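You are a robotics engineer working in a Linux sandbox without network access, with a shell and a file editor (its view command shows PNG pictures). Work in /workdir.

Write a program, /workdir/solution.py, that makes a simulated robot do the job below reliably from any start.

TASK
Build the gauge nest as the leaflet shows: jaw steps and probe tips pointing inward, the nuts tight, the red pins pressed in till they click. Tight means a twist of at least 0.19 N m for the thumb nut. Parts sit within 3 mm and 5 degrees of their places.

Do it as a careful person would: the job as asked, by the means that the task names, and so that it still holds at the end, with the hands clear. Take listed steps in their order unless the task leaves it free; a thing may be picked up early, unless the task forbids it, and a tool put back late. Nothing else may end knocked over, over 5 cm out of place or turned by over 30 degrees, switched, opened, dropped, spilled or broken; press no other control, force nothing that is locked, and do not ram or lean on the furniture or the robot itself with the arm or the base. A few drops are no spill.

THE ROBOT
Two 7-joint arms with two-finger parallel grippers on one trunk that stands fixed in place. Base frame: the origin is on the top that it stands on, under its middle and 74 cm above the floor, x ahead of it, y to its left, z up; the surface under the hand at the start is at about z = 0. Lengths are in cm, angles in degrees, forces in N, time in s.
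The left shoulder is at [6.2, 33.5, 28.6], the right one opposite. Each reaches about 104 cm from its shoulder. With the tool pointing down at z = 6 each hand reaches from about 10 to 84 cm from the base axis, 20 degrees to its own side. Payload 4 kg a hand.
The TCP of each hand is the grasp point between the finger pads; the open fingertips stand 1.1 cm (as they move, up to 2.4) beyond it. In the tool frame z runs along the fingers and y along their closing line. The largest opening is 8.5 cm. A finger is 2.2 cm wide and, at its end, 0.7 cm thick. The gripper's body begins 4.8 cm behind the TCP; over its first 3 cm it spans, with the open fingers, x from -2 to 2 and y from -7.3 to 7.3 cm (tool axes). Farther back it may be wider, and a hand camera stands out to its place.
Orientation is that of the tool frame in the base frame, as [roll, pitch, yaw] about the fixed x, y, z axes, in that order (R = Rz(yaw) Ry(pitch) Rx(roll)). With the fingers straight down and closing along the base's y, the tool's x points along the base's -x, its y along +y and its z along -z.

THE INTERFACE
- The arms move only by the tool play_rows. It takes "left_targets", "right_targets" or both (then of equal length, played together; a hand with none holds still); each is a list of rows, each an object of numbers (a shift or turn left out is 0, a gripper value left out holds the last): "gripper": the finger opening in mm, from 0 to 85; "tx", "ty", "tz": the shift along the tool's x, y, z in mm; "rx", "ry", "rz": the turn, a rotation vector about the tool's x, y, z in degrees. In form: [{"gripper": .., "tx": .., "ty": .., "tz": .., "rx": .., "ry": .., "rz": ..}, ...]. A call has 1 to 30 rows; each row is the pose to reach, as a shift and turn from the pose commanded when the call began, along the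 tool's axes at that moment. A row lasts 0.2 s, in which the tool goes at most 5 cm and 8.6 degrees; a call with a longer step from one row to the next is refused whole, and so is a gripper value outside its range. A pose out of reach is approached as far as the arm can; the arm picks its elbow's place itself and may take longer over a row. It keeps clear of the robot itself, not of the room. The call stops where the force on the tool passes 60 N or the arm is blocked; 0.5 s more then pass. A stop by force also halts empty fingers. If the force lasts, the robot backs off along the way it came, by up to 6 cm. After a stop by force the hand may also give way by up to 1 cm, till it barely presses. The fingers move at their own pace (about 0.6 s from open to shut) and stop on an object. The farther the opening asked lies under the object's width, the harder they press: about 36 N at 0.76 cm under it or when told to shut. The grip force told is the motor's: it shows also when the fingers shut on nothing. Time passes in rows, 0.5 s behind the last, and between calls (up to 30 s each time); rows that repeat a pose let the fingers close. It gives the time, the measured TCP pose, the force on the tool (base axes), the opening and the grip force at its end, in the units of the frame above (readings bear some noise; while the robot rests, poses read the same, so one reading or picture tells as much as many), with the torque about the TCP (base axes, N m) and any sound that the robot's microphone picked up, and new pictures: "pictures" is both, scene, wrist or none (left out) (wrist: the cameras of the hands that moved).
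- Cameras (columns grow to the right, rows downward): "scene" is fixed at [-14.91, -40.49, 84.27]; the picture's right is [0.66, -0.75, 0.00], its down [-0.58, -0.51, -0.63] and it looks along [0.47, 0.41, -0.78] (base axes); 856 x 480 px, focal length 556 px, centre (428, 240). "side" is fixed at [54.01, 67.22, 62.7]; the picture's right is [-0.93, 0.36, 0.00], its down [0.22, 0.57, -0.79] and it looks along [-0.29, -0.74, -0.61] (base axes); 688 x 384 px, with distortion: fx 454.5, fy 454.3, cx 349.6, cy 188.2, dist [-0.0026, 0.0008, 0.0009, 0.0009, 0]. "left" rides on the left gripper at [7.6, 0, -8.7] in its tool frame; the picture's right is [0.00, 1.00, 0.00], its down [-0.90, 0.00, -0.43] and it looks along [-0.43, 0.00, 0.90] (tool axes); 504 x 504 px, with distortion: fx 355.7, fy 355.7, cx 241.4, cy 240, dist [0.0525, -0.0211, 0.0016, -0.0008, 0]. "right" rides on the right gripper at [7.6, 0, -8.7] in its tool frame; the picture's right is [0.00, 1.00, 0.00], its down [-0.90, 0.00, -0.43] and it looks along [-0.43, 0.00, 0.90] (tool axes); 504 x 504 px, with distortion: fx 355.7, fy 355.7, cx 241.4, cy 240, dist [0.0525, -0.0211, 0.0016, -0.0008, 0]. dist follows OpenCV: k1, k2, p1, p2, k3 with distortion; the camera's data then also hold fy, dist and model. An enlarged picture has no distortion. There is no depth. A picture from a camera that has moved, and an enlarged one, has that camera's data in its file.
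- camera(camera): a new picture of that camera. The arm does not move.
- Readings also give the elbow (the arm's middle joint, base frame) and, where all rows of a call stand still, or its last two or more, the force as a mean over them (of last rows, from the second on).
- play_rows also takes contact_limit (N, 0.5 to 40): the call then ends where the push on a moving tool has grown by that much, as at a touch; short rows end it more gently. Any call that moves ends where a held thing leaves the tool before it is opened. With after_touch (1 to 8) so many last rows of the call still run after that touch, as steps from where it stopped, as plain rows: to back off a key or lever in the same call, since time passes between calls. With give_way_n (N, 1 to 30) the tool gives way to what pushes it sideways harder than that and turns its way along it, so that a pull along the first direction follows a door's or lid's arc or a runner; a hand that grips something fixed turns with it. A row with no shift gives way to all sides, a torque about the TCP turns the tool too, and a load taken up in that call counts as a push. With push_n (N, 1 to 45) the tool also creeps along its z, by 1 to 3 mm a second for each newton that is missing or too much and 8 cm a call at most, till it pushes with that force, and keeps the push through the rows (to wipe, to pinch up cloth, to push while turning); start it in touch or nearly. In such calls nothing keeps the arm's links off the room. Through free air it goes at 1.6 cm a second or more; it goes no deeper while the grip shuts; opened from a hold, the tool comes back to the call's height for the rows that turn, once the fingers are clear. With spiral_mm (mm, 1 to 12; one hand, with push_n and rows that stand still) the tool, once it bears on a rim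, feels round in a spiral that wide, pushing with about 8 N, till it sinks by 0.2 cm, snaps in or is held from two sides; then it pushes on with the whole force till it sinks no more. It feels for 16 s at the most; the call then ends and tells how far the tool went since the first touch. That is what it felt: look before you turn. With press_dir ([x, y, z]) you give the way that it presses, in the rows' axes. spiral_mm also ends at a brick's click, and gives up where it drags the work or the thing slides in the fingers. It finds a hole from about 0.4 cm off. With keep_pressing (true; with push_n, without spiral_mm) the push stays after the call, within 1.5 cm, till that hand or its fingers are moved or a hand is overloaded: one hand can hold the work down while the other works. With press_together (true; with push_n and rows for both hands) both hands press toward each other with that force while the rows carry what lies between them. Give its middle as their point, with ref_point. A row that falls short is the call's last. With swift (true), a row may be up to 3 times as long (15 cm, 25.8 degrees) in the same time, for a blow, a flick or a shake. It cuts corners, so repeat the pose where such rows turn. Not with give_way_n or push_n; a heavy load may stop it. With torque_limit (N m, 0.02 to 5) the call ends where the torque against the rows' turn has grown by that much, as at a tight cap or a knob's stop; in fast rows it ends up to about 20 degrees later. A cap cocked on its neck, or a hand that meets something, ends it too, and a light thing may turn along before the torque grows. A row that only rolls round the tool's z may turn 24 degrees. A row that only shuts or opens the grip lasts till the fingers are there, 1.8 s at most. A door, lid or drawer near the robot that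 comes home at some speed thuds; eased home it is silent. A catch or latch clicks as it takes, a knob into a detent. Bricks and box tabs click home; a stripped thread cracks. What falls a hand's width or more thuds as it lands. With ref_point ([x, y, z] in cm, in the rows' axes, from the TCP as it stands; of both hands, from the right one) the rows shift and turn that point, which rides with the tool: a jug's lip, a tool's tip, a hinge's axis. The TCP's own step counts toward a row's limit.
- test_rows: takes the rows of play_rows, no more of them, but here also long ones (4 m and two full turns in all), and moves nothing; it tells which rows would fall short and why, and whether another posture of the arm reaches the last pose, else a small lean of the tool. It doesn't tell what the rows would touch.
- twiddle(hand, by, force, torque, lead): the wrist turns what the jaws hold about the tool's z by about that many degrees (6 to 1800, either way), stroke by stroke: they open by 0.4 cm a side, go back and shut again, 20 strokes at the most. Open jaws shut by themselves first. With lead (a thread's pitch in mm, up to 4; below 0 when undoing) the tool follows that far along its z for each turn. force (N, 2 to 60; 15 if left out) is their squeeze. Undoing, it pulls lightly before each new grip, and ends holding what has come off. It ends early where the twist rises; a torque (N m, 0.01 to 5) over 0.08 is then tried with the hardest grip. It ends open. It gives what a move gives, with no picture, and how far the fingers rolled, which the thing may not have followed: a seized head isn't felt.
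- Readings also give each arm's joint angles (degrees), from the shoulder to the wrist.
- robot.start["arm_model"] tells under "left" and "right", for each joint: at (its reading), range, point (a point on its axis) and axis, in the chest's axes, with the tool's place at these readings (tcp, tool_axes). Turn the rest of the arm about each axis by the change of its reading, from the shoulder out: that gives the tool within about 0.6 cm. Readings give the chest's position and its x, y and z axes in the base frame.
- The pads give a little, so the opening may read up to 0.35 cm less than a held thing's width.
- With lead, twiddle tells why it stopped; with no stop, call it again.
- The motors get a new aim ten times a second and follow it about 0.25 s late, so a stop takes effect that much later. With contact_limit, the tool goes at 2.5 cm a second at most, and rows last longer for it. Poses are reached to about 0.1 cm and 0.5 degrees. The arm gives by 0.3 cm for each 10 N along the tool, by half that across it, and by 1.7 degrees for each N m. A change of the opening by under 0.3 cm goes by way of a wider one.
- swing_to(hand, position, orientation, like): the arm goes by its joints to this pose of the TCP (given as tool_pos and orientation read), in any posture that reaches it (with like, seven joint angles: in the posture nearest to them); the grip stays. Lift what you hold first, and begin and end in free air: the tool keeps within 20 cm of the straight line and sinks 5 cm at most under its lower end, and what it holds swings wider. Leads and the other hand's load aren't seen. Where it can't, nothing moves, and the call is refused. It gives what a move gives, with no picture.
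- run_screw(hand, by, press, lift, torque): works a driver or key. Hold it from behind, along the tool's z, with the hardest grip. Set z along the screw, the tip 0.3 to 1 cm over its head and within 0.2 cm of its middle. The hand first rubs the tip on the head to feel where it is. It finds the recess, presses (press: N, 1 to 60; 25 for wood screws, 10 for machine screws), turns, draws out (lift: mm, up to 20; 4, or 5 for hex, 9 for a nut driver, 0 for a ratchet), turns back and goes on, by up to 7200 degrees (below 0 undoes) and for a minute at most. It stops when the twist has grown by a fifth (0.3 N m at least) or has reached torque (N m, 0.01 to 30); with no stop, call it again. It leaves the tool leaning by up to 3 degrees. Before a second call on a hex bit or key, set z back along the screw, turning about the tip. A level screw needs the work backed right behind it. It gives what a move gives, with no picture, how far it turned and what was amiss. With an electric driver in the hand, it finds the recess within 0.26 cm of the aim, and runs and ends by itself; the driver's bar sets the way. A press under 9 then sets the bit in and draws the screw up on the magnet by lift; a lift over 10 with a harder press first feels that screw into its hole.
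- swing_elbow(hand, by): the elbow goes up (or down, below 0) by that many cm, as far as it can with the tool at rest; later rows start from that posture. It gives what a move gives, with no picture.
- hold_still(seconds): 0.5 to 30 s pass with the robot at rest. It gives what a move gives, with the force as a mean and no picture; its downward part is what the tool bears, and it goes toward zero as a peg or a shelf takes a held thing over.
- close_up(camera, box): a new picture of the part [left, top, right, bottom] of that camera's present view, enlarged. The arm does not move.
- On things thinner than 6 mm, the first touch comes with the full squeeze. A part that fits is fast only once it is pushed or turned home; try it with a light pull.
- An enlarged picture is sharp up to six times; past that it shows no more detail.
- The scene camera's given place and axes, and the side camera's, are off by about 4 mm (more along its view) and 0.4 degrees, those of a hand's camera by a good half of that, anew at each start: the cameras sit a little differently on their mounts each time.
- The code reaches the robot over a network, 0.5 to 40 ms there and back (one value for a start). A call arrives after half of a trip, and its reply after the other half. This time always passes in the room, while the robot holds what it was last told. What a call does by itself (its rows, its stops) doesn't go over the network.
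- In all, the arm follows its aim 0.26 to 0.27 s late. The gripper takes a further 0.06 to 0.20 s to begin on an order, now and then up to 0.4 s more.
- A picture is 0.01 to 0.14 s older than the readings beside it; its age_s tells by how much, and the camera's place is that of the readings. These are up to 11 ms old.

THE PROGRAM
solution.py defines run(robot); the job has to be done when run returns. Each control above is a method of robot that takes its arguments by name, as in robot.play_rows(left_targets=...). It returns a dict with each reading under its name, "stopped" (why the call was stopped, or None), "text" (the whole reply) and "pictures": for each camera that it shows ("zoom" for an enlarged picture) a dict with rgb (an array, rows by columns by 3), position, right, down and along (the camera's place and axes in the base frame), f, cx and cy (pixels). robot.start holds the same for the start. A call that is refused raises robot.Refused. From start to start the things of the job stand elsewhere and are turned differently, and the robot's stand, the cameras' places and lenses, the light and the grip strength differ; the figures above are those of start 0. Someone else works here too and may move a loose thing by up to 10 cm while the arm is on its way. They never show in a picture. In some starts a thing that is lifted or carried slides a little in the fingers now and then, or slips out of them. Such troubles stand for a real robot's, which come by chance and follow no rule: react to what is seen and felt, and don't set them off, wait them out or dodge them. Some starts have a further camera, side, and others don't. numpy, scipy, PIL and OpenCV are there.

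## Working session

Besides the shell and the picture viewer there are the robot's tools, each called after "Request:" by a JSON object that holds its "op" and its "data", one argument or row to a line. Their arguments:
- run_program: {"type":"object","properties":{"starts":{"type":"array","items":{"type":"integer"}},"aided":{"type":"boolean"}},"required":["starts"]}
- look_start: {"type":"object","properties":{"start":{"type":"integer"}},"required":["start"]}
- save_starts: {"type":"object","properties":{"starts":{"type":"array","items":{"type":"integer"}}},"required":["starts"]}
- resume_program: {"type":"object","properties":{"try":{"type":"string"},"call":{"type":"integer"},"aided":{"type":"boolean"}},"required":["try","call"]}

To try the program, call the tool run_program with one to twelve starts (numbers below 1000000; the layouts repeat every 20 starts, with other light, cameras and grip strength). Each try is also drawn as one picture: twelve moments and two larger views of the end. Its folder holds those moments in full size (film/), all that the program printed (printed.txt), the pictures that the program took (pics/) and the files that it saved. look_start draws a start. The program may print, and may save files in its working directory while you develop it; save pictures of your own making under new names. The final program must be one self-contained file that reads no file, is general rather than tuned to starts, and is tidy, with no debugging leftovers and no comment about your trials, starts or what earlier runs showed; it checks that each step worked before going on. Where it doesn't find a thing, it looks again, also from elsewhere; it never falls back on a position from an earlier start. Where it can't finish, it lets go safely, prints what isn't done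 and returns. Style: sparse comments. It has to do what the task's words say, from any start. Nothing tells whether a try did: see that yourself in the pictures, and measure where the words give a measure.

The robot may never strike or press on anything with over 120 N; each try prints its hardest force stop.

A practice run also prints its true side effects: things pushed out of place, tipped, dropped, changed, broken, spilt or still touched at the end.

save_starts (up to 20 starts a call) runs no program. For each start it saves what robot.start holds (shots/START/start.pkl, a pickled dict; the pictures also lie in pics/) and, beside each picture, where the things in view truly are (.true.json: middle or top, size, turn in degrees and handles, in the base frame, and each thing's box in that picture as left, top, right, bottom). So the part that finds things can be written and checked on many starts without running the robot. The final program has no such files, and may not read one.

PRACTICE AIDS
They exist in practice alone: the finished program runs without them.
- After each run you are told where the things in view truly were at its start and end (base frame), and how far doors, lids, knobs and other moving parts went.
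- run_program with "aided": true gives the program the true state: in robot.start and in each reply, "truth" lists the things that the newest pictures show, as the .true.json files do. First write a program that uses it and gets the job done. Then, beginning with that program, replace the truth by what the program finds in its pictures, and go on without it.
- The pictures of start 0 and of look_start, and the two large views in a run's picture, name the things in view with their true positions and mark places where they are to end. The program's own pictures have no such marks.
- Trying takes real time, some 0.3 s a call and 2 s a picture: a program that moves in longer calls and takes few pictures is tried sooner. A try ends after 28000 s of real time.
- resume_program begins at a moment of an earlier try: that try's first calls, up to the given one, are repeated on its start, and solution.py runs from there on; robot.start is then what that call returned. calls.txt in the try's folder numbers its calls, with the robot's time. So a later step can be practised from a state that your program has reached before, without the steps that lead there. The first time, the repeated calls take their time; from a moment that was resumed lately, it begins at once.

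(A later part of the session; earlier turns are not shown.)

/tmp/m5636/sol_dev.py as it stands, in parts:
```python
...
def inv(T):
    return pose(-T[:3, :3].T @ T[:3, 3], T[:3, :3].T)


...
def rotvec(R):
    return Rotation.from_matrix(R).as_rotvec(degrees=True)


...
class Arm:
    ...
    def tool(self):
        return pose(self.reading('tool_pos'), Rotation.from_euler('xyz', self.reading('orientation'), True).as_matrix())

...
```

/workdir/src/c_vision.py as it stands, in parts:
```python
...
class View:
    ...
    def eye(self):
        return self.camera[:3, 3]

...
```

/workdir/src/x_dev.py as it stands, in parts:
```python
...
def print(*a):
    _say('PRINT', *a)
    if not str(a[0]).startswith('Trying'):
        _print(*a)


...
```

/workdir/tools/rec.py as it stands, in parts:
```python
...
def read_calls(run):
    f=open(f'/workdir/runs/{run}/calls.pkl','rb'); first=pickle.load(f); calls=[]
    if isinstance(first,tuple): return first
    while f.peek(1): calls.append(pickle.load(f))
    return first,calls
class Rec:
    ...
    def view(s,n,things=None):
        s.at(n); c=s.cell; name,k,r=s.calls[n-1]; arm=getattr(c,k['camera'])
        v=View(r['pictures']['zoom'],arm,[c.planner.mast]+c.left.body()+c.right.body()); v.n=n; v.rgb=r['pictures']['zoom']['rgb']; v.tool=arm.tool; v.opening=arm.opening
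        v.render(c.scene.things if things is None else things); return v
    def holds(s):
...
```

```bash
cd /workdir && cat src/x_dev.py && cat tools/ins.py tools/rec.py tools/mk.py && ls runs | tail -30
```

```text
# ================================================================ development only
import pickle, time, traceback
DEV = dict(skip_tighten=False, stop_after=None, overlay=True)
_log, _calls, _views = [], [], []
_state = dict(t=0.0, depth=0, cpu=time.process_time())


def _r(v, n=2):
    return str((np.round(np.asarray(v, float), n) + 0.0).tolist()).replace(' ', '')


def _say(*a):
    line = '%6.1f #%d ' % (_state['t'], len(_calls)) + '  ' * _state['depth'] + ' '.join(str(x) for x in a)
    _log.append(line)
    if _state.get('echo'):
        _print(line)


_print = print


def print(*a):
    _say('PRINT', *a)
    if not str(a[0]).startswith('Trying'):
        _print(*a)


def _desc(x):
    if isinstance(x, Thing):
        att = rest_of(x.kind, x.T)[0] if x.kind in RESTS else 0
        d = x.T[:3, 2 if x.kind in ROUND else 0]
        return f'{x.kind}{_r(x.middle)}' + (f'a{att}' if att else '') + (f'h{heading(d):.0f}e{90 - angle_between(d, Z):.0f}' if d[2] < .999 else '') + f's{x.score:.2f}'
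    if isinstance(x, Arm):
        return x.name
    if isinstance(x, Grasp):
        return f'G({x.arm.name} {_desc(x.tool)} w{x.width} o{x.opening:.1f})'
    if isinstance(x, Seat):
        return f'{x.kind}{x.index}'
    if isinstance(x, np.ndarray) and x.shape == (4, 4):
        return f'P{_r(x[:3, 3])}y{heading(x[:3, 1]):.0f}t{angle_between(x[:3, 2], -Z):.0f}'
    if isinstance(x, np.ndarray):
        return str(_r(x))
    if isinstance(x, (list, tuple)):
        return '[' + ' '.join(_desc(y) for y in x[:6]) + ']'
    if isinstance(x, View):
        return f'V{getattr(x, "n", "?")}'
    if isinstance(x, (float, np.floating)):
        return '%.2f' % x
    return str(x)


def _trace(cls, name, after=None, enter=True):
    if not hasattr(cls, name):
        return
    f = getattr(cls, name)

    def g(self, *a, **k):
        c = time.process_time()
        if enter:
            _say(name, *[_desc(x) for x in a])
        _state['depth'] += 1
        try:
            out = f(self, *a, **k)
        except Trouble as e:
            if not getattr(e, 'told', 0):
                e.told = 1
                _say('!! TROUBLE', e)
            raise
        finally:
            _state['depth'] -= 1
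        extra = after(self, out, *a) if after else ''
        if out is not None or extra or not enter:
            _say('<-', name, *([] if enter else [_desc(x) for x in a[:1]]), _desc(out), extra, 'cpu%.1f' % (time.process_time() - c))
        return out
    setattr(cls, name, g)


def _keep(c):
    _calls.append(None)
    if not _state.get('offline'):
        with open('calls.pkl', 'ab') as f:
            pickle.dump(c, f)


class _Spy:
    def __init__(self, robot):
        self.robot, self.start, self.Refused = robot, robot.start, robot.Refused
        self.first = {k: v for k, v in robot.start.items() if k != 'pictures'}

    def __getattr__(self, name):
        def call(**k):
            try:
                r = getattr(self.robot, name)(**k)
            except self.Refused as e:
                _keep((name, k, str(e)))
                _say('REFUSED', name, e)
                raise
            _keep((name, k, r))
            _state['t'] = r.get('t', _state['t'])
            if name != 'close_up':
                h = k.get('hand') or ('left' if 'left_targets' in k else 'right')
                opts = {a: b for a, b in k.items() if a in ('contact_limit', 'push_n', 'spiral_mm', 'by', 'torque')}
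                rows = k.get(h + '_targets')
                notes = [l for l in r['text'].split('\n') if not l.startswith(('t:', 'left_', 'right_', 'chest', 'picture', 'left joints', 'right joints'))]
                _say('.', name, h, len(rows) if rows else '', opts or '', _r(r[h + '_tool_pos']), 'F', _r(r[h + '_wrist_force'], 1),
                     'w', r[h + '_gripper_width'], ' | '.join(notes)[:400])
            return r
        return call


_look = Cell.look


def _look2(self, arm, *a, **k):
    v = _look(self, arm, *a, **k)
    v.n = len(_calls)
    _say('look', arm.name, 'V%d' % v.n, 'f%.0f' % v.f)
    return v


Cell.look = _look2
_things = lambda sc: '; '.join(_desc(t) for t in sc.things if t.seat is None)
for _n in ('go', 'visit', 'search', 'move', 'pick', 'deliver', 'set_down', 'insert', 'release', 'tighten', 'confirm',
           'withdraw', 'press', 'free', 'verify', 'comb'):
    _trace(Cell, _n)
_trace(Cell, 'survey', lambda c, o: _things(c.scene))
_trace(Cell, 'calibrate', lambda c, o, arm, *a: f'mount {_r(arm.mount[:3, 3])} {_r(rotvec(arm.mount[:3, :3]))} nest {_desc(arm.nest)} {heading(arm.nest[:3, 0]):.2f}')
_trace(Cell, 'measure_hold', lambda c, o, arm: f'hold {_r(arm.hold[:3, 3], 3)} z{_r(arm.hold[:3, 2], 3)} x{_r(arm.hold[:3, 0], 3)} s{arm.held.score:.2f}', False)
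_trace(Planner, 'grasp', None, False)
_trace(Scene, 'examine', None, False)
_trace(Planner, 'shove', None, False)
_trace(Scene, 'height_in_seat', None, False)
_trace(Scene, 'add', None, False)
_trace(Scene, 'forget', None, False)
if DEV['skip_tighten']:
    Cell.tighten = lambda self, arm, nut: arm
_run = run


def run(robot):
    spy = _Spy(robot)
    pickle.dump(spy.first, open('calls.pkl', 'wb'))
    try:
        _run(spy)
    except Exception:
        if not _state.get('offline'):
            print(traceback.format_exc()[-1500:])
            _say(traceback.format_exc())
        else:
            raise
    finally:
        if not _state.get('offline'):
            _print('troubles:', dict(collections.Counter(l.split('TROUBLE ')[1][:40] for l in _log if 'TROUBLE' in l)))
            import resource
            _say('cpu total %.0f mem %d' % (time.process_time() - _state['cpu'], resource.getrusage(0).ru_maxrss // 1024))
            open('log.txt', 'w').write('\n'.join(_log) + '\n')
import re,sys,glob
for d in sorted(glob.glob(f'/workdir/runs/{sys.argv[1]}_*/log.txt')):
    L=open(d).read().split('\n'); out=[]
    for i,l in enumerate(L):
        m=re.search(r'#(\d+) +insert (\w+) P(\[.*?\])y(\S+)t(\d+) (\w+) (\w+)',l)
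        if m:
            h=re.search(r'hold (\[\S+\]) z(\S+) .* s(\S+)',L[i-1]); j=next(k for k in range(i,len(L)) if '<- insert' in L[k] or 'TROUBLE' in L[k]); ok='True' in L[j]
            P=eval(m[3]); st=[re.search(r'(\[\S+\]) F',x) for x in L[i+1:j]]; st=[eval(s[1]) for s in st if s]
            f=next((k for k,x in enumerate(L[i+1:j]) if 'contact_limit' in x),0)
            if not ok or m[7]=='True' or 'all' in sys.argv:
                e=st[f-1]; last=st[f] if not ok else st[-1]
                print(d.split('/')[-2][9:],'#'+m[1],m[2][0],m[6],'y'+m[4],'t'+m[5],'feel' if m[7]=='True' else '','OK' if ok else 'MISS',h[1],h[3],'pre',[round(e[k]-P[k],2) for k in (0,1)],'end',[round(last[k]-P[k],2) for k in (0,1,2)])
"""Views and states of a recorded run."""
import sys,re,ast; sys.path[:0]=['/workdir/tools']
from dev import *
import numpy as np, cv2
S=module(); globals().update({k:v for k,v in vars(S).items() if not k.startswith('__')})
def read_calls(run):
    f=open(f'/workdir/runs/{run}/calls.pkl','rb'); first=pickle.load(f); calls=[]
    if isinstance(first,tuple): return first
    while f.peek(1): calls.append(pickle.load(f))
    return first,calls
class Rec:
    def __init__(s,run):
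        s.run=run; s.first,s.calls=read_calls(run); s.log=open(f'/workdir/runs/{run}/log.txt').read().split('\n')
        s.cell=c=Cell(types.SimpleNamespace(start=s.first))
        for l in s.log:
            m=re.search(r'calibrate.*mount (\S+) (\S+) nest P(\[.*?\])\S* (\S+)',l)
            if m:
                arm=c.right if c.right.nest is None else c.left
                arm.mount=nudge(np.r_[eval(m[1]),np.radians(eval(m[2]))]); arm.nest=pose(eval(m[3]),rot(Z,float(m[4])))
        c.scene.plate=Thing('plate',c.left.nest); c.scene.things=[c.scene.plate]
        c.scene.table=np.array([[-38,-64],[38,-64],[38,64],[-38,64]],float)+c.left.nest[:2,3]
        for i,(n,k,r) in enumerate(s.calls):
            if n=='close_up' and getattr(c,k['camera']).mat is None: s.view(i+1)
    def at(s,n):
        s.cell.link.reply=next((r for _,_,r in s.calls[:n][::-1] if isinstance(r,dict) and 'left_tool_pos' in r),s.first)
        for a in s.cell.arms: a.aim=a.tool
    def view(s,n,things=None):
        s.at(n); c=s.cell; name,k,r=s.calls[n-1]; arm=getattr(c,k['camera'])
        v=View(r['pictures']['zoom'],arm,[c.planner.mast]+c.left.body()+c.right.body()); v.n=n; v.rgb=r['pictures']['zoom']['rgb']; v.tool=arm.tool; v.opening=arm.opening
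        v.render(c.scene.things if things is None else things); return v
    def holds(s):
        out=[];kind=None
        for l in s.log:
            m=re.search(r' pick (\w+)\[',l)
            if m: kind=m[1]
            m=re.search(r'#(\d+) .*measure_hold \w+ \w+ hold (\S+) z(\S+) x(\S+) s(\S+)',l)
            if m:
                z=unit(eval(m[3])); x=unit(eval(m[4])); x=unit(x-z*(x@z)); out.append((int(m[1]),kind,pose(eval(m[2]),np.c_[x,np.cross(z,x),z]),float(m[5])))
        return out
def label(im,t):
    im=im.copy(); cv2.putText(im,t,(4,16),0,.55,(255,255,0),1,cv2.LINE_AA); return im
def show(ims,cols=4,size=400,out='/workdir/v/a.png'):
    from PIL import Image
    ims=[cv2.resize(i,(size,size),interpolation=cv2.INTER_AREA) for i in ims]; ims+=[ims[0]*0]*(-len(ims)%cols)
    Image.fromarray(np.vstack([np.hstack(ims[i:i+cols]) for i in range(0,len(ims),cols)])).save(out)
import sys,re; sys.path[:0]=['/workdir/tools']
from dev import build
src=build()
if 'final' not in sys.argv:
    dev=open('/workdir/src/x_dev.py').read()
    if 'skip' in sys.argv: dev=dev.replace('skip_tighten=False','skip_tighten=True')
    src+=dev
open('/workdir/solution.py','w').write(src); compile(src,'s','exec'); print(len(src.split('\n')),'lines')
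011_start7
012_start7
013_start0
013_start2
013_start7
013_start9
014_start101
014_start103
014_start104
014_start105
014_start12
014_start13
014_start14
014_start15
014_start16
014_start17
014_start18
014_start19
015_start21
015_start23
015_start24
015_start25
015_start26
015_start28
015_start29
015_start30
015_start31
015_start32
015_start33
015_start34
```

```bash
cd /workdir && export OMP_NUM_THREADS=1 OPENBLAS_NUM_THREADS=1 && python tools/ins.py 015 all | head -150
```

```text
21 #83 l cone0 y-22 t23  OK [1.807,0.008,6.218] 0.85 pre [-0.04, 0.01] end [-0.04, 0.0, 0.01]
21 #105 l jaw2 y-150 t1  OK [-0.45,0.018,3.386] 0.88 pre [-0.01, 0.05] end [-0.02, 0.04, 0.1]
21 #127 r jaw1 y-90 t12  OK [0.807,-0.098,3.312] 0.86 pre [0.02, -0.05] end [-0.05, 0.02, -0.06]
21 #158 r jaw0 y-30 t11  OK [-0.123,-0.06,3.519] 0.91 pre [-0.04, 0.01] end [0.0, 0.05, 0.07]
21 #184 l nut2 y139 t2  OK [0.149,-0.007,3.061] 0.86 pre [-0.1, 0.01] end [-0.01, 0.0, 0.59]
21 #218 l nut0 y149 t2  OK [-0.005,0.006,3.065] 0.88 pre [-0.04, 0.0] end [-0.04, -0.05, 0.61]
21 #248 l nut1 y111 t2  MISS [0.037,0.006,3.06] 0.90 pre [-0.04, -0.04] end [0.02, -0.04, 1.13]
21 #255 l nut1 y111 t2 feel OK [0.024,-0.003,3.057] 0.91 pre [0.02, -0.01] end [-0.01, 0.0, 0.6]
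21 #288 r probe2 y-30 t4  OK [-0.876,-0.048,2.195] 0.72 pre [-0.02, 0.01] end [-0.02, 0.04, 0.02]
21 #308 r probe0 y-90 t3  MISS [1.095,-0.061,2.032] 0.75 pre [-0.02, 0.02] end [0.0, 0.04, 0.83]
21 #315 r probe1 y30 t3 feel OK [1.14,0.041,2.022] 0.75 pre [0.01, 0.03] end [-0.15, 0.12, -0.06]
21 #338 l probe0 y90 t7  OK [-0.901,0.024,2.183] 0.73 pre [0.01, 0.01] end [-0.02, 0.02, -0.01]
21 #360 l pin0 y125 t0  MISS [0.086,0.033,4.212] 0.83 pre [0.01, -0.03] end [0.04, -0.02, 1.28]
21 #366 l pin0 y125 t0 feel OK [0.081,0.022,4.213] 0.82 pre [0.0, 0.05] end [0.0, 0.06, 0.65]
21 #390 r pin2 y-138 t60  OK [1.264,-0.043,2.854] 0.57 pre [-0.05, -0.02] end [-0.01, 0.02, 0.64]
21 #411 r pin1 y49 t1  OK [0.092,0.089,4.322] 0.81 pre [0.03, -0.05] end [0.06, 0.03, 0.66]
23 #63 r cone0 y-109 t11  OK [0.882,0.065,6.069] 0.87 pre [0.0, -0.04] end [0.01, -0.01, 0.06]
23 #102 l jaw2 y-150 t0  OK [-0.417,-0.049,3.377] 0.84 pre [0.0, 0.0] end [0.02, 0.01, 0.0]
23 #122 l jaw0 y150 t1  OK [0.497,-0.058,3.121] 0.75 pre [-0.03, -0.01] end [0.05, 0.01, 0.02]
23 #143 r jaw1 y90 t1  OK [-0.607,-0.075,3.119] 0.90 pre [0.0, -0.06] end [0.02, 0.04, 0.03]
23 #171 l nut0 y-35 t25  OK [0.554,-0.003,3.214] 0.85 pre [0.0, 0.01] end [-0.06, 0.06, 0.61]
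23 #200 r nut2 y-126 t14  OK [0.288,0.034,3.226] 0.88 pre [-0.06, 0.01] end [0.0, 0.02, 0.61]
23 #230 l nut1 y-105 t2  OK [0.046,-0.012,3.005] 0.91 pre [-0.05, 0.03] end [0.02, 0.04, 0.58]
23 #262 l probe2 y-30 t4  OK [-0.906,-0.031,2.211] 0.67 pre [0.02, 0.04] end [-0.03, 0.03, 0.01]
23 #283 l probe1 y-150 t10  OK [-0.824,-0.084,2.249] 0.73 pre [0.03, -0.02] end [0.06, -0.02, 0.01]
23 #305 r probe0 y90 t8  OK [-0.872,-0.086,1.845] 0.76 pre [0.0, -0.04] end [-0.08, 0.05, 0.1]
23 #328 r pin0 y-31 t0  OK [0.063,0.095,4.318] 0.76 pre [-0.03, -0.01] end [-0.02, 0.02, 0.66]
23 #349 r pin2 y-130 t12  MISS [0.547,0.062,4.5] 0.69 pre [0.0, 0.05] end [-0.03, -0.02, 1.17]
23 #355 r pin2 y-130 t11 feel OK [0.595,0.038,4.481] 0.72 pre [0.01, -0.03] end [0.02, -0.01, 0.64]
23 #413 l pin1 y113 t21  OK [-0.927,-0.068,4.436] 0.81 pre [-0.03, 0.04] end [0.0, -0.03, 0.61]
24 #83 l cone0 y176 t0  OK [-0.058,0.0,6.165] 0.83 pre [0.02, 0.03] end [0.02, -0.03, 0.05]
24 #132 l jaw0 y-30 t1  MISS [0.344,-0.038,3.347] 0.68 pre [0.0, 0.03] end [0.1, 0.03, 2.78]
24 #139 l jaw0 y-30 t1 feel OK [0.352,-0.045,3.344] 0.71 pre [0.04, 0.01] end [-0.02, 0.12, 0.07]
24 #180 l jaw2 y-150 t0  OK [-0.424,-0.003,3.067] 0.87 pre [0.05, 0.0] end [0.06, -0.04, 0.12]
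24 #203 r jaw1 y90 t0  OK [-0.595,0.016,3.145] 0.90 pre [-0.03, -0.02] end [0.0, -0.01, -0.02]
24 #229 l nut2 y-154 t2  OK [-0.022,0.016,3.029] 0.91 pre [0.02, -0.01] end [-0.01, -0.01, 0.6]
24 #258 l nut0 y176 t2  MISS [-0.034,0.04,3.09] 0.94 pre [0.07, -0.01] end [0.01, 0.0, 1.07]
24 #265 l nut0 y176 t2 feel OK [0.029,-0.004,3.078] 0.92 pre [0.03, 0.0] end [0.0, -0.06, 0.58]
24 #294 l nut1 y-98 t13  OK [0.217,-0.033,3.271] 0.89 pre [-0.06, 0.0] end [0.02, 0.0, 0.64]
24 #326 r probe0 y-90 t3  OK [0.94,-0.083,1.983] 0.76 pre [0.0, -0.04] end [0.04, 0.02, 0.05]
24 #362 r probe1 y30 t3  OK [1.092,-0.064,1.975] 0.77 pre [0.0, 0.0] end [0.0, 0.01, 0.01]
24 #402 l probe2 y-30 t4  OK [-0.861,-0.022,2.012] 0.71 pre [-0.06, 0.0] end [-0.02, -0.01, 0.07]
24 #427 l pin0 y-29 t0  OK [0.052,-0.085,4.266] 0.75 pre [-0.05, 0.02] end [-0.03, 0.08, 0.63]
24 #451 l pin2 y-18 t0  OK [0.071,0.052,4.259] 0.73 pre [-0.01, -0.04] end [0.08, -0.01, 0.67]
24 #475 r pin1 y-90 t12  OK [0.408,-0.048,4.449] 0.73 pre [-0.02, 0.01] end [0.02, 0.02, 0.72]
26 #47 r cone0 y-113 t11  OK [0.821,0.06,6.087] 0.87 pre [0.04, -0.04] end [-0.01, -0.03, 0.07]
26 #71 l jaw0 y150 t13  OK [0.963,-0.026,3.688] 0.81 pre [-0.02, 0.01] end [-0.02, -0.03, -0.02]
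26 #91 r jaw2 y-150 t0  OK [-0.491,-0.008,3.112] 0.89 pre [-0.01, -0.03] end [0.05, 0.02, 0.03]
26 #127 r jaw1 y90 t0  OK [-0.498,-0.089,3.36] 0.95 pre [0.0, 0.01] end [0.02, -0.04, 0.03]
26 #153 l nut1 y-88 t13  OK [0.258,-0.012,3.252] 0.86 pre [-0.05, -0.03] end [0.0, 0.01, 0.58]
26 #182 r nut2 y-133 t14  OK [0.208,0.042,3.186] 0.85 pre [0.02, 0.01] end [0.02, -0.03, 0.6]
26 #213 l nut0 y-160 t6  OK [0.089,-0.039,3.269] 0.90 pre [0.04, -0.06] end [0.01, -0.03, 0.6]
26 #260 l probe2 y150 t2  OK [0.978,-0.056,2.011] 0.74 pre [0.02, 0.03] end [0.06, -0.04, 0.03]
26 #281 l probe0 y-90 t3  OK [1.005,-0.02,1.93] 0.78 pre [0.01, -0.05] end [-0.01, -0.03, 0.06]
26 #362 r probe1 y30 t3  OK [0.941,-0.044,1.96] 0.79 pre [-0.01, 0.01] end [-0.03, -0.07, 0.04]
26 #388 l pin0 y-2 t55  OK [1.016,0.007,2.868] 0.74 pre [0.0, 0.04] end [-0.04, -0.18, 0.71]
26 #409 r pin2 y-137 t13  MISS [0.478,0.091,4.402] 0.70 pre [0.04, 0.02] end [0.1, 0.09, 1.35]
26 #415 r pin2 y-137 t14 feel OK [0.53,0.114,4.384] 0.71 pre [0.03, 0.01] end [-0.05, -0.09, 0.61]
26 #437 r pin1 y-119 t12  OK [0.568,0.054,4.331] 0.74 pre [-0.02, -0.04] end [0.01, -0.06, 0.74]
28 #79 r cone0 y-102 t0  OK [0.041,-0.048,6.048] 0.81 pre [-0.03, -0.04] end [0.0, 0.0, -0.08]
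28 #102 r jaw1 y-90 t8  OK [0.662,-0.082,3.582] 0.80 pre [-0.04, 0.03] end [0.03, 0.03, -0.1]
28 #122 r jaw2 y-150 t15  MISS [-0.083,-0.067,3.457] 0.87 pre [-0.02, 0.04] end [0.07, -0.02, 3.06]
28 #129 r jaw2 y-150 t15 feel OK [-0.09,-0.099,3.463] 0.94 pre [0.05, 0.05] end [0.09, -0.12, 0.16]
28 #153 l jaw0 y150 t0  OK [0.54,0.017,3.054] 0.86 pre [-0.02, 0.03] end [0.0, -0.04, 0.08]
28 #178 r nut2 y-88 t13  OK [0.422,-0.02,3.254] 0.87 pre [-0.01, -0.04] end [0.04, -0.03, 0.63]
28 #211 l nut0 y-76 t13  OK [0.215,-0.008,3.228] 0.87 pre [0.0, 0.01] end [0.02, 0.01, 0.66]
28 #241 l nut1 y100 t2  OK [0.043,0.001,3.001] 0.89 pre [-0.03, 0.0] end [0.01, 0.02, 1.04]
28 #273 r probe0 y-90 t3  OK [0.924,-0.066,2.058] 0.82 pre [-0.02, 0.01] end [0.0, 0.06, 0.04]
28 #294 r probe1 y30 t4  OK [0.985,0.065,1.959] 0.75 pre [-0.05, 0.03] end [-0.04, -0.01, 0.04]
28 #325 l probe2 y150 t4  OK [0.968,0.029,2.389] 0.70 pre [-0.04, 0.01] end [0.06, -0.03, 0.08]
28 #348 l pin0 y-28 t12  OK [0.487,-0.065,4.499] 0.77 pre [0.03, 0.01] end [-0.03, -0.01, 0.64]
28 #370 l pin1 y-91 t12  OK [0.543,-0.05,4.509] 0.78 pre [0.01, 0.0] end [0.0, -0.02, 0.63]
28 #392 r pin2 y-95 t12  OK [0.519,-0.087,4.559] 0.77 pre [0.05, -0.01] end [0.09, 0.06, 0.65]
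29 #82 r cone0 y-53 t0  OK [0.035,-0.021,6.118] 0.84 pre [-0.01, 0.0] end [-0.03, 0.01, -0.07]
29 #105 r jaw1 y-90 t1  OK [0.661,-0.054,3.441] 0.74 pre [-0.02, -0.06] end [0.02, -0.02, -0.04]
29 #129 l jaw0 y-30 t36  OK [-0.309,-0.016,4.107] 0.89 pre [-0.01, -0.05] end [-0.02, -0.11, 0.04]
29 #152 r jaw2 y-150 t1  OK [-0.633,-0.1,3.363] 0.88 pre [-0.02, -0.05] end [0.01, 0.03, 0.01]
29 #174 r nut2 y-83 t14  OK [0.335,-0.05,3.242] 0.83 pre [0.03, 0.02] end [0.03, 0.02, 0.61]
29 #203 r nut1 y-94 t14  OK [0.323,-0.072,3.153] 0.87 pre [-0.04, -0.02] end [0.11, 0.01, 0.67]
29 #232 r nut0 y-146 t2  OK [0.102,-0.087,2.991] 0.84 pre [0.0, -0.11] end [0.04, -0.09, 0.68]
29 #286 r probe0 y-90 t3  OK [0.925,-0.079,2.025] 0.74 pre [0.0, -0.01] end [0.02, 0.01, 0.02]
29 #307 r probe2 y-30 t4  OK [-0.886,0.007,1.97] 0.74 pre [0.02, -0.03] end [-0.03, 0.0, 0.04]
29 #328 l probe1 y-150 t7  OK [-1.092,-0.068,2.418] 0.74 pre [0.02, -0.04] end [0.0, 0.04, -0.24]
29 #351 l pin0 y134 t0  OK [0.083,0.045,4.54] 0.78 pre [-0.01, 0.06] end [-0.05, 0.02, 0.63]
29 #373 r pin2 y3 t1  OK [-0.07,0.085,4.284] 0.76 pre [0.03, 0.04] end [0.02, 0.02, 0.61]
29 #399 r pin1 y-98 t12  OK [0.48,-0.069,4.411] 0.80 pre [0.04, 0.01] end [0.04, 0.0, 0.69]
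32 #66 l cone0 y155 t0  OK [-0.001,-0.003,6.24] 0.84 pre [-0.02, 0.03] end [-0.04, 0.07, -0.07]
32 #105 l jaw2 y-150 t4  OK [-0.252,0.075,3.338] 0.87 pre [0.03, -0.04] end [0.04, -0.1, 0.22]
32 #125 l jaw1 y-90 t13  OK [0.749,0.024,3.272] 0.85 pre [0.01, -0.02] end [0.0, -0.01, 0.03]
32 #147 l jaw0 y150 t12  OK [0.847,0.009,3.321] 0.86 pre [-0.04, -0.01] end [0.0, 0.0, -0.01]
32 #171 r nut2 y-81 t2  OK [0.002,-0.018,3.024] 0.82 pre [0.02, -0.02] end [0.01, 0.0, 0.62]
32 #202 l nut0 y128 t1  OK [0.476,-0.002,3.053] 0.82 pre [-0.02, -0.03] end [-0.03, 0.02, 0.59]
32 #232 l nut1 y-111 t14  MISS [0.191,0.012,3.311] 0.91 pre [-0.05, -0.04] end [0.01, -0.04, 1.15]
32 #239 l nut1 y-111 t14 feel OK [0.206,0.045,3.316] 0.92 pre [-0.04, -0.05] end [0.03, 0.02, 0.57]
32 #273 r probe0 y90 t4  MISS [-0.881,0.009,1.987] 0.72 pre [0.06, 0.0] end [0.11, -0.06, 0.81]
32 #281 r probe0 y90 t4 feel OK [-0.859,0.008,1.984] 0.71 pre [-0.03, -0.03] end [-0.07, 0.01, 0.04]
32 #301 r probe1 y30 t15  MISS [0.929,-0.062,1.811] 0.72 pre [-0.03, 0.03] end [0.02, -0.08, 0.84]
32 #307 r probe1 y30 t15 feel OK [0.929,-0.083,1.812] 0.65 pre [-0.06, -0.01] end [-0.07, 0.08, 0.11]
32 #363 r probe2 y-30 t4  OK [-0.884,-0.065,2.052] 0.68 pre [-0.05, 0.02] end [-0.01, 0.03, 0.0]
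32 #389 r pin2 y-128 t12  MISS [0.657,0.046,4.288] 0.72 pre [0.0, 0.03] end [0.1, 0.02, 1.42]
32 #395 r pin2 y-127 t12 feel OK [0.668,0.022,4.293] 0.72 pre [0.04, -0.04] end [0.05, -0.07, 0.69]
32 #417 r pin0 y-114 t13  OK [0.567,-0.003,4.51] 0.71 pre [-0.01, 0.01] end [-0.01, 0.07, 0.71]
32 #439 r pin1 y-81 t1  OK [0.06,-0.015,4.602] 0.56 pre [-0.02, 0.05] end [-0.04, -0.01, 0.67]
33 #65 r cone0 y-92 t11  OK [0.941,-0.028,6.028] 0.87 pre [0.05, 0.01] end [0.0, -0.01, 0.02]
33 #88 l jaw2 y-150 t1  OK [-0.52,-0.05,3.366] 0.91 pre [0.06, 0.02] end [0.0, 0.02, 0.03]
33 #108 l jaw0 y150 t0  MISS [0.643,-0.001,3.156] 0.79 pre [-0.03, 0.01] end [-0.03, -0.02, 3.03]
33 #113 l jaw0 y150 t0 feel OK [0.643,-0.009,3.153] 0.81 pre [0.05, 0.02] end [-0.05, -0.19, 0.06]
33 #135 r jaw1 y-90 t1  OK [0.379,-0.036,3.2] 0.85 pre [0.01, 0.0] end [0.02, 0.0, -0.04]
33 #159 l nut2 y-149 t2  OK [0.137,-0.017,3.027] 0.91 pre [-0.04, -0.01] end [0.05, -0.03, 0.64]
33 #188 l nut0 y141 t2  MISS [0.052,0.013,2.898] 0.84 pre [0.02, -0.01] end [-0.04, -0.06, 1.29]
33 #193 l nut0 y156 t3 feel OK [0.069,-0.01,2.915] 0.92 pre [0.07, 0.01] end [0.02, 0.01, 0.16]
33 #233 l nut1 y-115 t13  OK [0.296,-0.023,3.322] 0.92 pre [0.08, 0.0] end [0.06, -0.02, 0.6]
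33 #268 r probe1 y30 t3  MISS [1.14,-0.043,2.075] 0.75 pre [-0.01, -0.04] end [-0.03, -0.04, 0.81]
33 #274 r probe1 y30 t3 feel OK [1.144,-0.076,2.077] 0.77 pre [0.0, 0.07] end [-0.04, 0.09, 0.04]
33 #300 l probe0 y-90 t15  OK [0.894,-0.011,1.867] 0.76 pre [0.03, -0.02] end [0.06, 0.01, 0.03]
33 #382 r probe2 y-30 t4  OK [-0.76,-0.074,2.054] 0.77 pre [-0.06, 0.01] end [0.02, 0.09, 0.02]
33 #406 r pin2 y-108 t12  OK [0.496,0.037,4.444] 0.74 pre [-0.03, 0.04] end [0.0, -0.02, 0.68]
33 #427 r pin0 y-139 t12  OK [0.482,0.009,4.585] 0.63 pre [0.04, 0.06] end [0.0, 0.01, 0.66]
33 #450 l pin1 y-101 t12  OK [0.582,-0.038,4.473] 0.73 pre [-0.01, 0.04] end [0.01, 0.04, 0.59]
```

```bash
cd /workdir && for s in "21 248" "21 308" "21 360" "23 349" "24 132" "24 258" "26 409" "28 122" "32 232" "32 273" "32 301" "32 389" "33 108" "33 188" "33 268"; do set -- $s; echo "== $s"; awk -v n="#$2" '$2==n && $3=="insert"{p=1} p{print; if($3=="<-" && $4=="insert") exit}' runs/015_start$1/log.txt | cut -c1-230 | sed 's/  */ /g'; done
```

```text
== 21 248
1007.0 #248 insert left P[26.53,7.97,6.06]y111t2 nut1 False
1008.1 #249 . play_rows left 1 [26.51,8.03,7.64] F [-0.3,0.0,-0.5] w 2.49 
1008.9 #250 . play_rows left 1 [26.48,7.93,7.63] F [0.2,-0.2,-0.9] w 2.49 
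1009.6 #251 . play_rows left 1 [26.49,7.93,7.63] F [-0.2,0.2,-0.7] w 2.49 
1011.6 #252 . play_rows left 6 {'contact_limit': 4} [26.55,7.93,7.19] F [-0.3,0.1,-0.2] w 2.49 stopped in row 6 (left hand): the force on the tool changed by as much as was asked; the commanded pose now lies on the row's lin
1012.6 #253 . play_rows left 2 [26.51,8.01,8.34] F [-0.7,0.4,0.2] w 2.49 
1012.6 #253 <- insert False cpu0.0
== 21 308
1279.9 #308 insert right P[40.53,8.05,5.57]y-90t3 probe0 False
1282.0 #309 . play_rows right 1 [40.51,8.07,6.95] F [0.6,-0.7,-1.2] w 1.2 
1283.8 #310 . play_rows right 6 {'contact_limit': 4} [40.53,8.09,6.4] F [-0.7,0.4,-1.5] w 1.2 
1285.4 #311 . play_rows right 8 {'contact_limit': 6} [40.56,8.1,6.18] F [-0.7,0.1,0.4] w 1.2 stopped in row 5 (right hand): the force on the tool changed by as much as was asked; the commanded pose now lies on the row's line
1286.5 #312 . play_rows right 3 [40.55,8.09,7.72] F [0.1,0.7,-0.4] w 1.2 
1286.5 #312 <- insert False cpu0.0
== 21 360
1367.3 #360 insert left P[44.15,9.26,7.0]y125t0 pin0 False
1368.4 #361 . play_rows left 1 [44.07,9.31,8.63] F [-1.0,-0.4,-0.6] w 1.46 
1369.2 #362 . play_rows left 1 [44.16,9.23,8.67] F [-0.1,0.9,0.0] w 1.46 
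1371.0 #363 . play_rows left 6 {'contact_limit': 4} [44.19,9.24,8.28] F [-0.1,0.6,-0.2] w 1.46 stopped in row 6 (left hand): the force on the tool changed by as much as was asked; the commanded pose now lies on the row's lin
1372.0 #364 . play_rows left 2 [44.14,9.18,9.41] F [-0.7,0.4,0.1] w 1.46 
1372.0 #364 <- insert False cpu0.0
== 23 349
1159.4 #349 insert right P[28.91,-2.47,7.29]y-130t12 pin2 False
1161.4 #350 . play_rows right 1 [28.85,-2.52,8.82] F [0.0,0.3,-0.1] w 1.52 
1162.2 #351 . play_rows right 1 [28.91,-2.42,8.85] F [-0.1,0.0,-0.2] w 1.52 
1164.1 #352 . play_rows right 6 {'contact_limit': 4} [28.88,-2.49,8.46] F [-1.7,0.1,-0.2] w 1.48 stopped in row 6 (right hand): the force on the tool changed by as much as was asked; the commanded pose now lies on the row's 
1165.0 #353 . play_rows right 2 [28.98,-2.48,9.73] F [-0.3,0.3,-1.0] w 1.48 
1165.0 #353 <- insert False cpu0.0
== 24 132
 347.5 #132 insert left P[35.58,22.45,4.55]y-30t1 jaw0 False
 350.2 #133 . play_rows left 1 [35.48,22.42,7.89] F [0.6,1.1,-1.3] w 2.09 
 351.0 #134 . play_rows left 1 [35.58,22.48,7.95] F [-0.4,0.1,-0.9] w 2.09 
 352.7 #135 . play_rows left 6 {'contact_limit': 4} [35.68,22.48,7.33] F [1.6,-0.4,-0.5] w 2.09 
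 354.9 #136 . play_rows left 19 {'contact_limit': 6} [35.66,22.46,6.54] F [-0.1,0.1,-1.8] w 2.05 stopped in row 8 (left hand): the force on the tool changed by as much as was asked; the commanded pose now lies on the row's l
 356.2 #137 . play_rows left 4 [35.67,22.45,8.72] F [-0.4,-0.4,0.1] w 2.05 
 356.2 #137 <- insert False cpu0.0
== 24 258
 754.9 #258 insert left P[36.23,23.44,6.09]y176t2 nut0 False
 756.1 #259 . play_rows left 1 [36.22,23.38,7.68] F [-0.7,-0.1,0.5] w 2.44 
 756.9 #260 . play_rows left 1 [36.15,23.49,7.61] F [0.5,-0.4,-0.5] w 2.44 
 757.6 #261 . play_rows left 1 [36.3,23.43,7.61] F [0.0,0.5,-1.1] w 2.44 
 759.7 #262 . play_rows left 6 {'contact_limit': 4} [36.24,23.44,7.16] F [-0.1,0.7,-0.5] w 2.44 stopped in row 6 (left hand): the force on the tool changed by as much as was asked; the commanded pose now lies on the row's li
 760.8 #263 . play_rows left 3 [36.27,23.41,8.39] F [-0.4,0.7,-0.8] w 2.44 
 760.8 #263 <- insert False cpu0.0
== 26 409
1313.2 #409 insert right P[29.0,-2.58,7.19]y-137t13 pin2 False
1315.5 #410 . play_rows right 1 [28.84,-2.69,8.75] F [-0.5,0.4,-0.3] w 1.5 
1316.3 #411 . play_rows right 1 [29.04,-2.56,8.69] F [-0.6,1.2,0.0] w 1.5 
1317.9 #412 . play_rows right 6 {'contact_limit': 4} [29.1,-2.49,8.54] F [0.3,-0.3,-1.0] w 1.5 stopped in row 5 (right hand): the force on the tool changed by as much as was asked; the commanded pose now lies on the row's li
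1318.8 #413 . play_rows right 2 [29.14,-2.44,9.62] F [-0.4,1.4,0.3] w 1.5 
1318.8 #413 <- insert False cpu0.0
== 28 122
 276.2 #122 insert right P[36.12,2.54,4.5]y-150t15 jaw2 False
 277.3 #123 . play_rows right 1 [36.16,2.64,7.86] F [-0.2,0.0,-1.5] w 1.98 
 278.1 #124 . play_rows right 1 [36.09,2.44,7.82] F [0.6,-0.3,-0.8] w 1.98 
 278.8 #125 . play_rows right 1 [36.1,2.58,7.92] F [-0.6,0.1,-0.4] w 1.98 
 280.4 #126 . play_rows right 6 {'contact_limit': 4} [36.19,2.52,7.56] F [0.6,-0.8,-0.7] w 1.98 stopped in row 6 (right hand): the force on the tool changed by as much as was asked; the commanded pose now lies on the row's l
 281.3 #127 . play_rows right 2 [36.1,2.53,8.76] F [-0.2,0.0,-1.0] w 1.98 
 281.3 #127 <- insert False cpu0.0
== 32 232
 809.1 #232 insert left P[22.12,12.76,6.26]y-111t14 nut1 False
 810.2 #233 . play_rows left 1 [22.13,12.82,7.72] F [1.0,0.4,-1.4] w 2.47 
 810.9 #234 . play_rows left 1 [22.12,12.85,7.75] F [-0.5,-0.2,-0.4] w 2.47 
 811.7 #235 . play_rows left 1 [22.07,12.72,7.73] F [0.3,-0.2,-0.8] w 2.47 
 813.4 #236 . play_rows left 6 {'contact_limit': 4} [22.13,12.72,7.41] F [0.6,0.8,-0.5] w 2.47 stopped in row 6 (left hand): the force on the tool changed by as much as was asked; the commanded pose now lies on the row's lin
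 814.3 #237 . play_rows left 2 [22.11,12.73,8.65] F [1.1,0.5,-0.6] w 2.47 
 814.3 #237 <- insert False cpu0.0
== 32 273
1048.7 #273 insert right P[35.76,12.99,5.52]y90t4 probe0 False
1050.7 #274 . play_rows right 1 [35.76,13.08,6.96] F [0.1,0.5,-0.3] w 1.17 
1051.4 #275 . play_rows right 1 [35.66,12.96,6.89] F [0.4,0.6,-0.8] w 1.17 
1052.1 #276 . play_rows right 1 [35.82,12.99,6.91] F [0.4,0.1,-0.4] w 1.17 
1053.9 #277 . play_rows right 6 {'contact_limit': 4} [35.87,12.93,6.33] F [-0.1,1.9,-0.6] w 1.17 
1055.4 #278 . play_rows right 8 {'contact_limit': 6} [35.88,12.98,6.21] F [-0.3,0.8,0.1] w 1.2 stopped in row 5 (right hand): the force on the tool changed by as much as was asked; the commanded pose now lies on the row's li
1056.5 #279 . play_rows right 3 [35.87,12.9,7.71] F [-0.8,-0.2,-1.3] w 1.2 
1056.5 #279 <- insert False cpu0.0
== 32 301
1103.2 #301 insert right P[23.96,20.05,5.46]y30t15 probe1 False
1104.9 #302 . play_rows right 1 [23.93,20.08,6.89] F [-0.3,-0.5,-1.0] w 1.22 
1106.6 #303 . play_rows right 6 {'contact_limit': 4} [23.98,19.97,6.3] F [-0.1,-0.4,0.2] w 1.22 
1108.1 #304 . play_rows right 8 {'contact_limit': 6} [23.97,19.99,6.19] F [0.3,-1.3,1.1] w 1.22 stopped in row 5 (right hand): the force on the tool changed by as much as was asked; the commanded pose now lies on the row's l
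1109.2 #305 . play_rows right 3 [23.89,19.98,7.59] F [0.4,-0.4,-0.2] w 1.22 
1109.2 #305 <- insert False cpu0.0
== 32 389
1230.0 #389 insert right P[23.73,2.7,7.11]y-128t12 pin2 False
1232.3 #390 . play_rows right 1 [23.62,2.65,8.71] F [-0.7,-0.2,0.7] w 1.48 
1233.1 #391 . play_rows right 1 [23.73,2.73,8.74] F [-0.1,-0.6,-0.3] w 1.48 
1234.6 #392 . play_rows right 6 {'contact_limit': 4} [23.83,2.72,8.53] F [0.7,-0.5,1.0] w 1.48 stopped in row 5 (right hand): the force on the tool changed by as much as was asked; the commanded pose now lies on the row's li
1235.5 #393 . play_rows right 2 [23.89,2.78,9.34] F [-0.4,0.6,-0.6] w 1.48 
1235.5 #393 <- insert False cpu0.0
== 33 108
 253.6 #108 insert left P[36.01,23.23,4.36]y150t0 jaw0 False
 254.7 #109 . play_rows left 1 [35.98,23.24,7.72] F [0.2,-0.2,-0.8] w 1.99 
 256.3 #110 . play_rows left 6 {'contact_limit': 4} [35.98,23.21,7.39] F [0.5,-0.1,-1.5] w 1.99 stopped in row 5 (left hand): the force on the tool changed by as much as was asked; the commanded pose now lies on the row's li
 257.3 #111 . play_rows left 2 [35.95,23.27,8.51] F [0.1,0.1,-1.4] w 1.99 
 257.3 #111 <- insert False cpu0.0
== 33 188
 556.5 #188 insert left P[36.18,23.52,5.9]y141t2 nut0 False
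 557.7 #189 . play_rows left 1 [36.2,23.51,7.41] F [0.3,-0.1,-0.2] w 2.46 
 559.3 #190 . play_rows left 6 {'contact_limit': 4} [36.14,23.46,7.19] F [-1.1,-0.6,-0.7] w 2.46 stopped in row 5 (left hand): the force on the tool changed by as much as was asked; the commanded pose now lies on the row's l
 560.2 #191 . play_rows left 2 [36.18,23.57,8.2] F [-0.4,0.3,-0.4] w 2.46 
 560.2 #191 <- insert False cpu0.0
== 33 268
1226.7 #268 insert right P[29.21,24.57,5.62]y30t3 probe1 False
1228.9 #269 . play_rows right 1 [29.2,24.53,7.03] F [-0.4,0.3,-2.1] w 1.19 
1230.6 #270 . play_rows right 6 {'contact_limit': 4} [29.18,24.53,6.43] F [-0.5,0.1,-1.3] w 1.19 
1232.2 #271 . play_rows right 8 {'contact_limit': 6} [29.21,24.55,6.13] F [0.1,0.9,-0.4] w 1.19 stopped in row 5 (right hand): the force on the tool changed by as much as was asked; the commanded pose now lies on the row's l
1233.4 #272 . play_rows right 3 [29.21,24.51,7.9] F [-0.5,0.0,-0.9] w 1.19 
1233.4 #272 <- insert False cpu0.0
```

```bash
cd /workdir && diff <(sed -n '/def insert/,/def release/p' src_013/*.py) <(sed -n '/def insert/,/def release/p' src/g_job.py); python tools/ins.py 014 | head -40; python tools/ins.py 013 | head
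```

```text
12 #66 l cone0 y-85 t12  MISS [0.898,-0.009,6.01] 0.88 pre [-0.01, -0.01] end [0.04, -0.02, 1.82]
12 #72 l cone0 y-85 t12 feel OK [0.946,-0.028,6.001] 0.88 pre [0.0, -0.01] end [0.02, -0.05, 0.06]
```

```bash
cd /workdir && export OMP_NUM_THREADS=1 OPENBLAS_NUM_THREADS=1 && cat > /tmp/q.py <<'E'
import sys; sys.path[:0]=['/workdir/tools']
from rec import *
for run in ['015_start33','015_start32']:
    r=Rec(run)
    for n,kind,H,s in r.holds():
        v=r.view(n)
        D=inv(v.tool)@v.given
        arm=v.arm
        print(run[-2:],n,arm.name[0],kind,'holdy %.3f'%H[1,3],'cam',np.round(D[:3,3],3),'ax',np.round(rotvec(D[:3,:3]),2),'age',r.calls[n-1][2]['pictures']['zoom'].get('age_s'),'prev',r.calls[n-2][0], 'ydir z %.2f'%v.tool[2,1], 'w',v.opening)
E
python /tmp/q.py
```

```text
33 46 r probe holdy -0.027 cam [ 7.495e+00  2.000e-03 -8.737e+00] ax [-19.9  -20.1   88.42] age 0.045 prev swing_to ydir z 0.01 w 1.2
33 65 r cone holdy -0.028 cam [ 7.503  0.016 -8.704] ax [-19.93 -20.09  88.37] age 0.046 prev swing_to ydir z -0.00 w 2.58
33 88 l jaw holdy -0.050 cam [ 7.595e+00 -6.000e-03 -8.804e+00] ax [-20.01 -20.14  88.46] age 0.034 prev swing_to ydir z 0.00 w 2.01
33 108 l jaw holdy -0.001 cam [ 7.60e+00  4.00e-03 -8.79e+00] ax [-20.08 -20.03  88.47] age 0.022 prev swing_to ydir z -0.01 w 1.99
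33 113 l jaw holdy -0.009 cam [ 7.593e+00  1.000e-03 -8.773e+00] ax [-20.09 -20.09  88.39] age 0.031 prev swing_to ydir z -0.00 w 1.99
33 135 r jaw holdy -0.036 cam [ 7.485e+00 -2.000e-03 -8.727e+00] ax [-19.91 -20.05  88.42] age 0.043 prev swing_to ydir z 0.00 w 1.99
33 159 l nut holdy -0.017 cam [ 7.611  0.    -8.797] ax [-20.03 -20.05  88.4 ] age 0.038 prev swing_to ydir z -0.00 w 2.45
33 188 l nut holdy 0.013 cam [ 7.597  0.027 -8.783] ax [-20.09 -20.05  88.47] age 0.032 prev swing_to ydir z 0.00 w 2.46
33 193 l nut holdy -0.010 cam [ 7.61   0.016 -8.795] ax [-20.05 -20.09  88.47] age 0.021 prev swing_to ydir z 0.00 w 2.46
33 233 l nut holdy -0.023 cam [ 7.566  0.02  -8.763] ax [-19.9  -20.12  88.39] age 0.049 prev swing_to ydir z -0.00 w 2.4
33 268 r probe holdy -0.043 cam [ 7.641 -0.044 -8.75 ] ax [-20.01 -19.96  88.48] age 0.036 prev swing_to ydir z 0.00 w 1.19
33 274 r probe holdy -0.076 cam [ 7.634 -0.071 -8.74 ] ax [-19.99 -19.96  88.47] age 0.025 prev swing_to ydir z 0.00 w 1.19
33 300 l probe holdy -0.011 cam [ 7.526  0.021 -8.801] ax [-19.85 -20.05  88.39] age 0.039 prev swing_to ydir z -0.00 w 1.21
33 364 r probe holdy -0.041 cam [ 7.513 -0.01  -8.736] ax [-19.85 -20.02  88.4 ] age 0.038 prev swing_to ydir z -0.00 w 1.22
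33 382 r probe holdy -0.074 cam [ 7.534 -0.06  -8.725] ax [-19.89 -19.93  88.49] age 0.027 prev swing_to ydir z 0.00 w 1.22
33 406 r pin holdy 0.037 cam [ 7.477  0.053 -8.744] ax [-19.83 -20.09  88.42] age 0.025 prev swing_to ydir z 0.00 w 1.5
33 427 r pin holdy 0.009 cam [ 7.53   0.02  -8.718] ax [-19.99 -20.1   88.34] age 0.042 prev swing_to ydir z -0.00 w 1.5
33 450 l pin holdy -0.038 cam [ 7.549  0.021 -8.761] ax [-19.85 -20.04  88.4 ] age 0.028 prev swing_to ydir z -0.00 w 1.47
32 46 r probe holdy -0.011 cam [ 7.514e+00 -2.000e-03 -8.740e+00] ax [-20.   -19.86  88.39] age 0.046 prev swing_to ydir z -0.00 w 1.18
32 66 l cone holdy -0.003 cam [ 7.585e+00  4.000e-03 -8.823e+00] ax [-19.81 -19.91  88.49] age 0.029 prev swing_to ydir z 0.00 w 2.62
32 105 l jaw holdy 0.075 cam [ 7.571  0.041 -8.77 ] ax [-20.   -19.87  88.4 ] age 0.025 prev swing_to ydir z -0.01 w 2.02
32 125 l jaw holdy 0.024 cam [ 7.56e+00 -1.00e-03 -8.77e+00] ax [-20.14 -19.94  88.38] age 0.042 prev swing_to ydir z -0.00 w 2.0
32 147 l jaw holdy 0.009 cam [ 7.525e+00  6.000e-03 -8.770e+00] ax [-19.87 -19.96  88.35] age 0.051 prev swing_to ydir z -0.00 w 2.0
32 171 r nut holdy -0.018 cam [ 7.532 -0.029 -8.727] ax [-20.13 -19.95  88.37] age 0.027 prev swing_to ydir z 0.00 w 2.49
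32 202 l nut holdy -0.002 cam [ 7.593e+00 -3.000e-03 -8.797e+00] ax [-19.9  -19.95  88.29] age 0.043 prev swing_to ydir z 0.00 w 2.5
32 232 l nut holdy 0.012 cam [ 7.509 -0.011 -8.771] ax [-20.   -19.87  88.39] age 0.029 prev swing_to ydir z 0.00 w 2.47
32 239 l nut holdy 0.045 cam [ 7.557  0.022 -8.787] ax [-20.07 -19.91  88.42] age 0.041 prev swing_to ydir z 0.00 w 2.47
32 273 r probe holdy 0.009 cam [ 7.63   0.03  -8.738] ax [-19.93 -20.01  88.36] age 0.037 prev swing_to ydir z 0.00 w 1.2
32 281 r probe holdy 0.008 cam [ 7.625  0.035 -8.713] ax [-19.87 -20.04  88.31] age 0.028 prev swing_to ydir z -0.00 w 1.2
32 301 r probe holdy -0.062 cam [ 7.617 -0.033 -8.729] ax [-19.99 -20.12  88.33] age 0.036 prev swing_to ydir z 0.00 w 1.22
32 307 r probe holdy -0.083 cam [ 7.605 -0.052 -8.726] ax [-19.99 -20.11  88.35] age 0.046 prev swing_to ydir z 0.00 w 1.22
32 330 r probe holdy -0.088 cam [ 7.601 -0.038 -8.694] ax [-20.04 -20.11  88.4 ] age 0.052 prev swing_to ydir z 0.00 w 1.18
32 363 r probe holdy -0.065 cam [ 7.553 -0.046 -8.747] ax [-20.05 -20.01  88.41] age 0.038 prev swing_to ydir z 0.00 w 1.18
32 389 r pin holdy 0.046 cam [ 7.505  0.015 -8.703] ax [-20.06 -19.83  88.39] age 0.037 prev swing_to ydir z 0.00 w 1.48
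32 395 r pin holdy 0.022 cam [ 7.521  0.014 -8.696] ax [-19.96 -19.92  88.44] age 0.023 prev swing_to ydir z 0.00 w 1.48
32 417 r pin holdy -0.003 cam [ 7.504 -0.01  -8.741] ax [-20.05 -19.91  88.38] age 0.053 prev swing_to ydir z 0.00 w 1.47
32 439 r pin holdy -0.015 cam [ 7.519 -0.014 -8.75 ] ax [-20.06 -19.9   88.39] age 0.046 prev swing_to ydir z 0.00 w 1.5
```

```bash
cd /workdir && export OMP_NUM_THREADS=1 OPENBLAS_NUM_THREADS=1 && cat > /tmp/q.py <<'E'
import sys; sys.path[:0]=['/workdir/tools']
from rec import *
np.set_printoptions(suppress=True,precision=3)
for run in ['015_start33','015_start32','015_start21','015_start28','013_start0','013_start7']:
    first,calls=read_calls(run); last=first; data={'left':[],'right':[]}
    for n,k,r in calls:
        if isinstance(r,dict) and 'left_tool_pos' in r: last=r
        if n=='close_up':
            p=r['pictures']['zoom']; a=k['camera']
            R=Rotation.from_euler('xyz',last[a+'_orientation'],True).as_matrix()
            data[a].append((R,np.array(p['position'])-last[a+'_tool_pos'],np.array(last[a+'_tool_pos'])))
    for a,d in data.items():
        A=np.vstack([np.c_[R,np.eye(3)] for R,_,_ in d]); b=np.hstack([x for _,x,_ in d])
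        s=np.linalg.lstsq(A,b,rcond=None)[0]; e=(b-A@s).reshape(-1,3)
        print(run,a,len(d),s,'res',e.std(0), 'raw', np.array([R.T@x for R,x,_ in d]).std(0))
E
python /tmp/q.py; diff <(sed -n '/def calibrate/,/return views/p' src_013/*.py) <(sed -n '/def calibrate/,/return views/p' src/g_job.py); diff <(sed -n '/^def fit/,/^    return T/p' src_013/*.py) <(sed -n '/^def fit/,/^    return T/p' src/c_vision.py); diff <(sed -n '/^def seat_pose/,/^class/p' src_013/*.py) <(sed -n '/^def seat_pose/,/^class/p' src/b_models.py)
```

```text
015_start33 left 53 [ 7.571  0.005 -8.751 -0.002 -0.013  0.044] res [0.018 0.017 0.018] raw [0.021 0.018 0.018]
015_start33 right 73 [ 7.573 -0.003 -8.699 -0.074 -0.007  0.036] res [0.018 0.021 0.018] raw [0.05  0.044 0.024]
015_start32 left 46 [ 7.568 -0.001 -8.688 -0.007 -0.008  0.089] res [0.017 0.015 0.016] raw [0.025 0.016 0.016]
015_start32 right 65 [ 7.573  0.004 -8.698 -0.052  0.02   0.026] res [0.018 0.02  0.019] raw [0.045 0.035 0.02 ]
015_start21 left 54 [ 7.57  -0.001 -8.694 -0.017  0.004  0.111] res [0.018 0.019 0.02 ] raw [0.029 0.02  0.021]
015_start21 right 49 [ 7.565  0.001 -8.726 -0.013  0.084  0.018] res [0.02  0.018 0.019] raw [0.052 0.057 0.029]
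015_start28 left 48 [ 7.567 -0.001 -8.704 -0.014  0.016  0.101] res [0.018 0.016 0.018] raw [0.024 0.024 0.018]
015_start28 right 54 [ 7.566 -0.002 -8.698  0.056  0.057  0.036] res [0.017 0.017 0.019] raw [0.038 0.05  0.02 ]
013_start0 left 58 [ 7.568 -0.001 -8.709  0.014 -0.005  0.082] res [0.019 0.017 0.015] raw [0.027 0.023 0.016]
013_start0 right 74 [ 7.572 -0.    -8.695 -0.036 -0.064  0.04 ] res [0.015 0.019 0.014] raw [0.047 0.052 0.015]
013_start7 left 47 [ 7.573 -0.001 -8.71   0.002  0.026  0.11 ] res [0.017 0.015 0.019] raw [0.028 0.025 0.02 ]
013_start7 right 69 [ 7.57   0.002 -8.694  0.084  0.027  0.049] res [0.017 0.017 0.02 ] raw [0.063 0.061 0.021]
3c3
<         plate, views = self.scene.plate, []
---
>         plate, views, arm.mount = self.scene.plate, [], np.eye(4)
5c5
<             T = self.planner.vantage(arm, plate.T[:3, 3], distance, (roll, roll - 20, roll + 20))
---
>             T = self.planner.vantage(arm, plate.T[:3, 3], distance + self.failures % 4, (roll, roll - 20, roll + 20))
```

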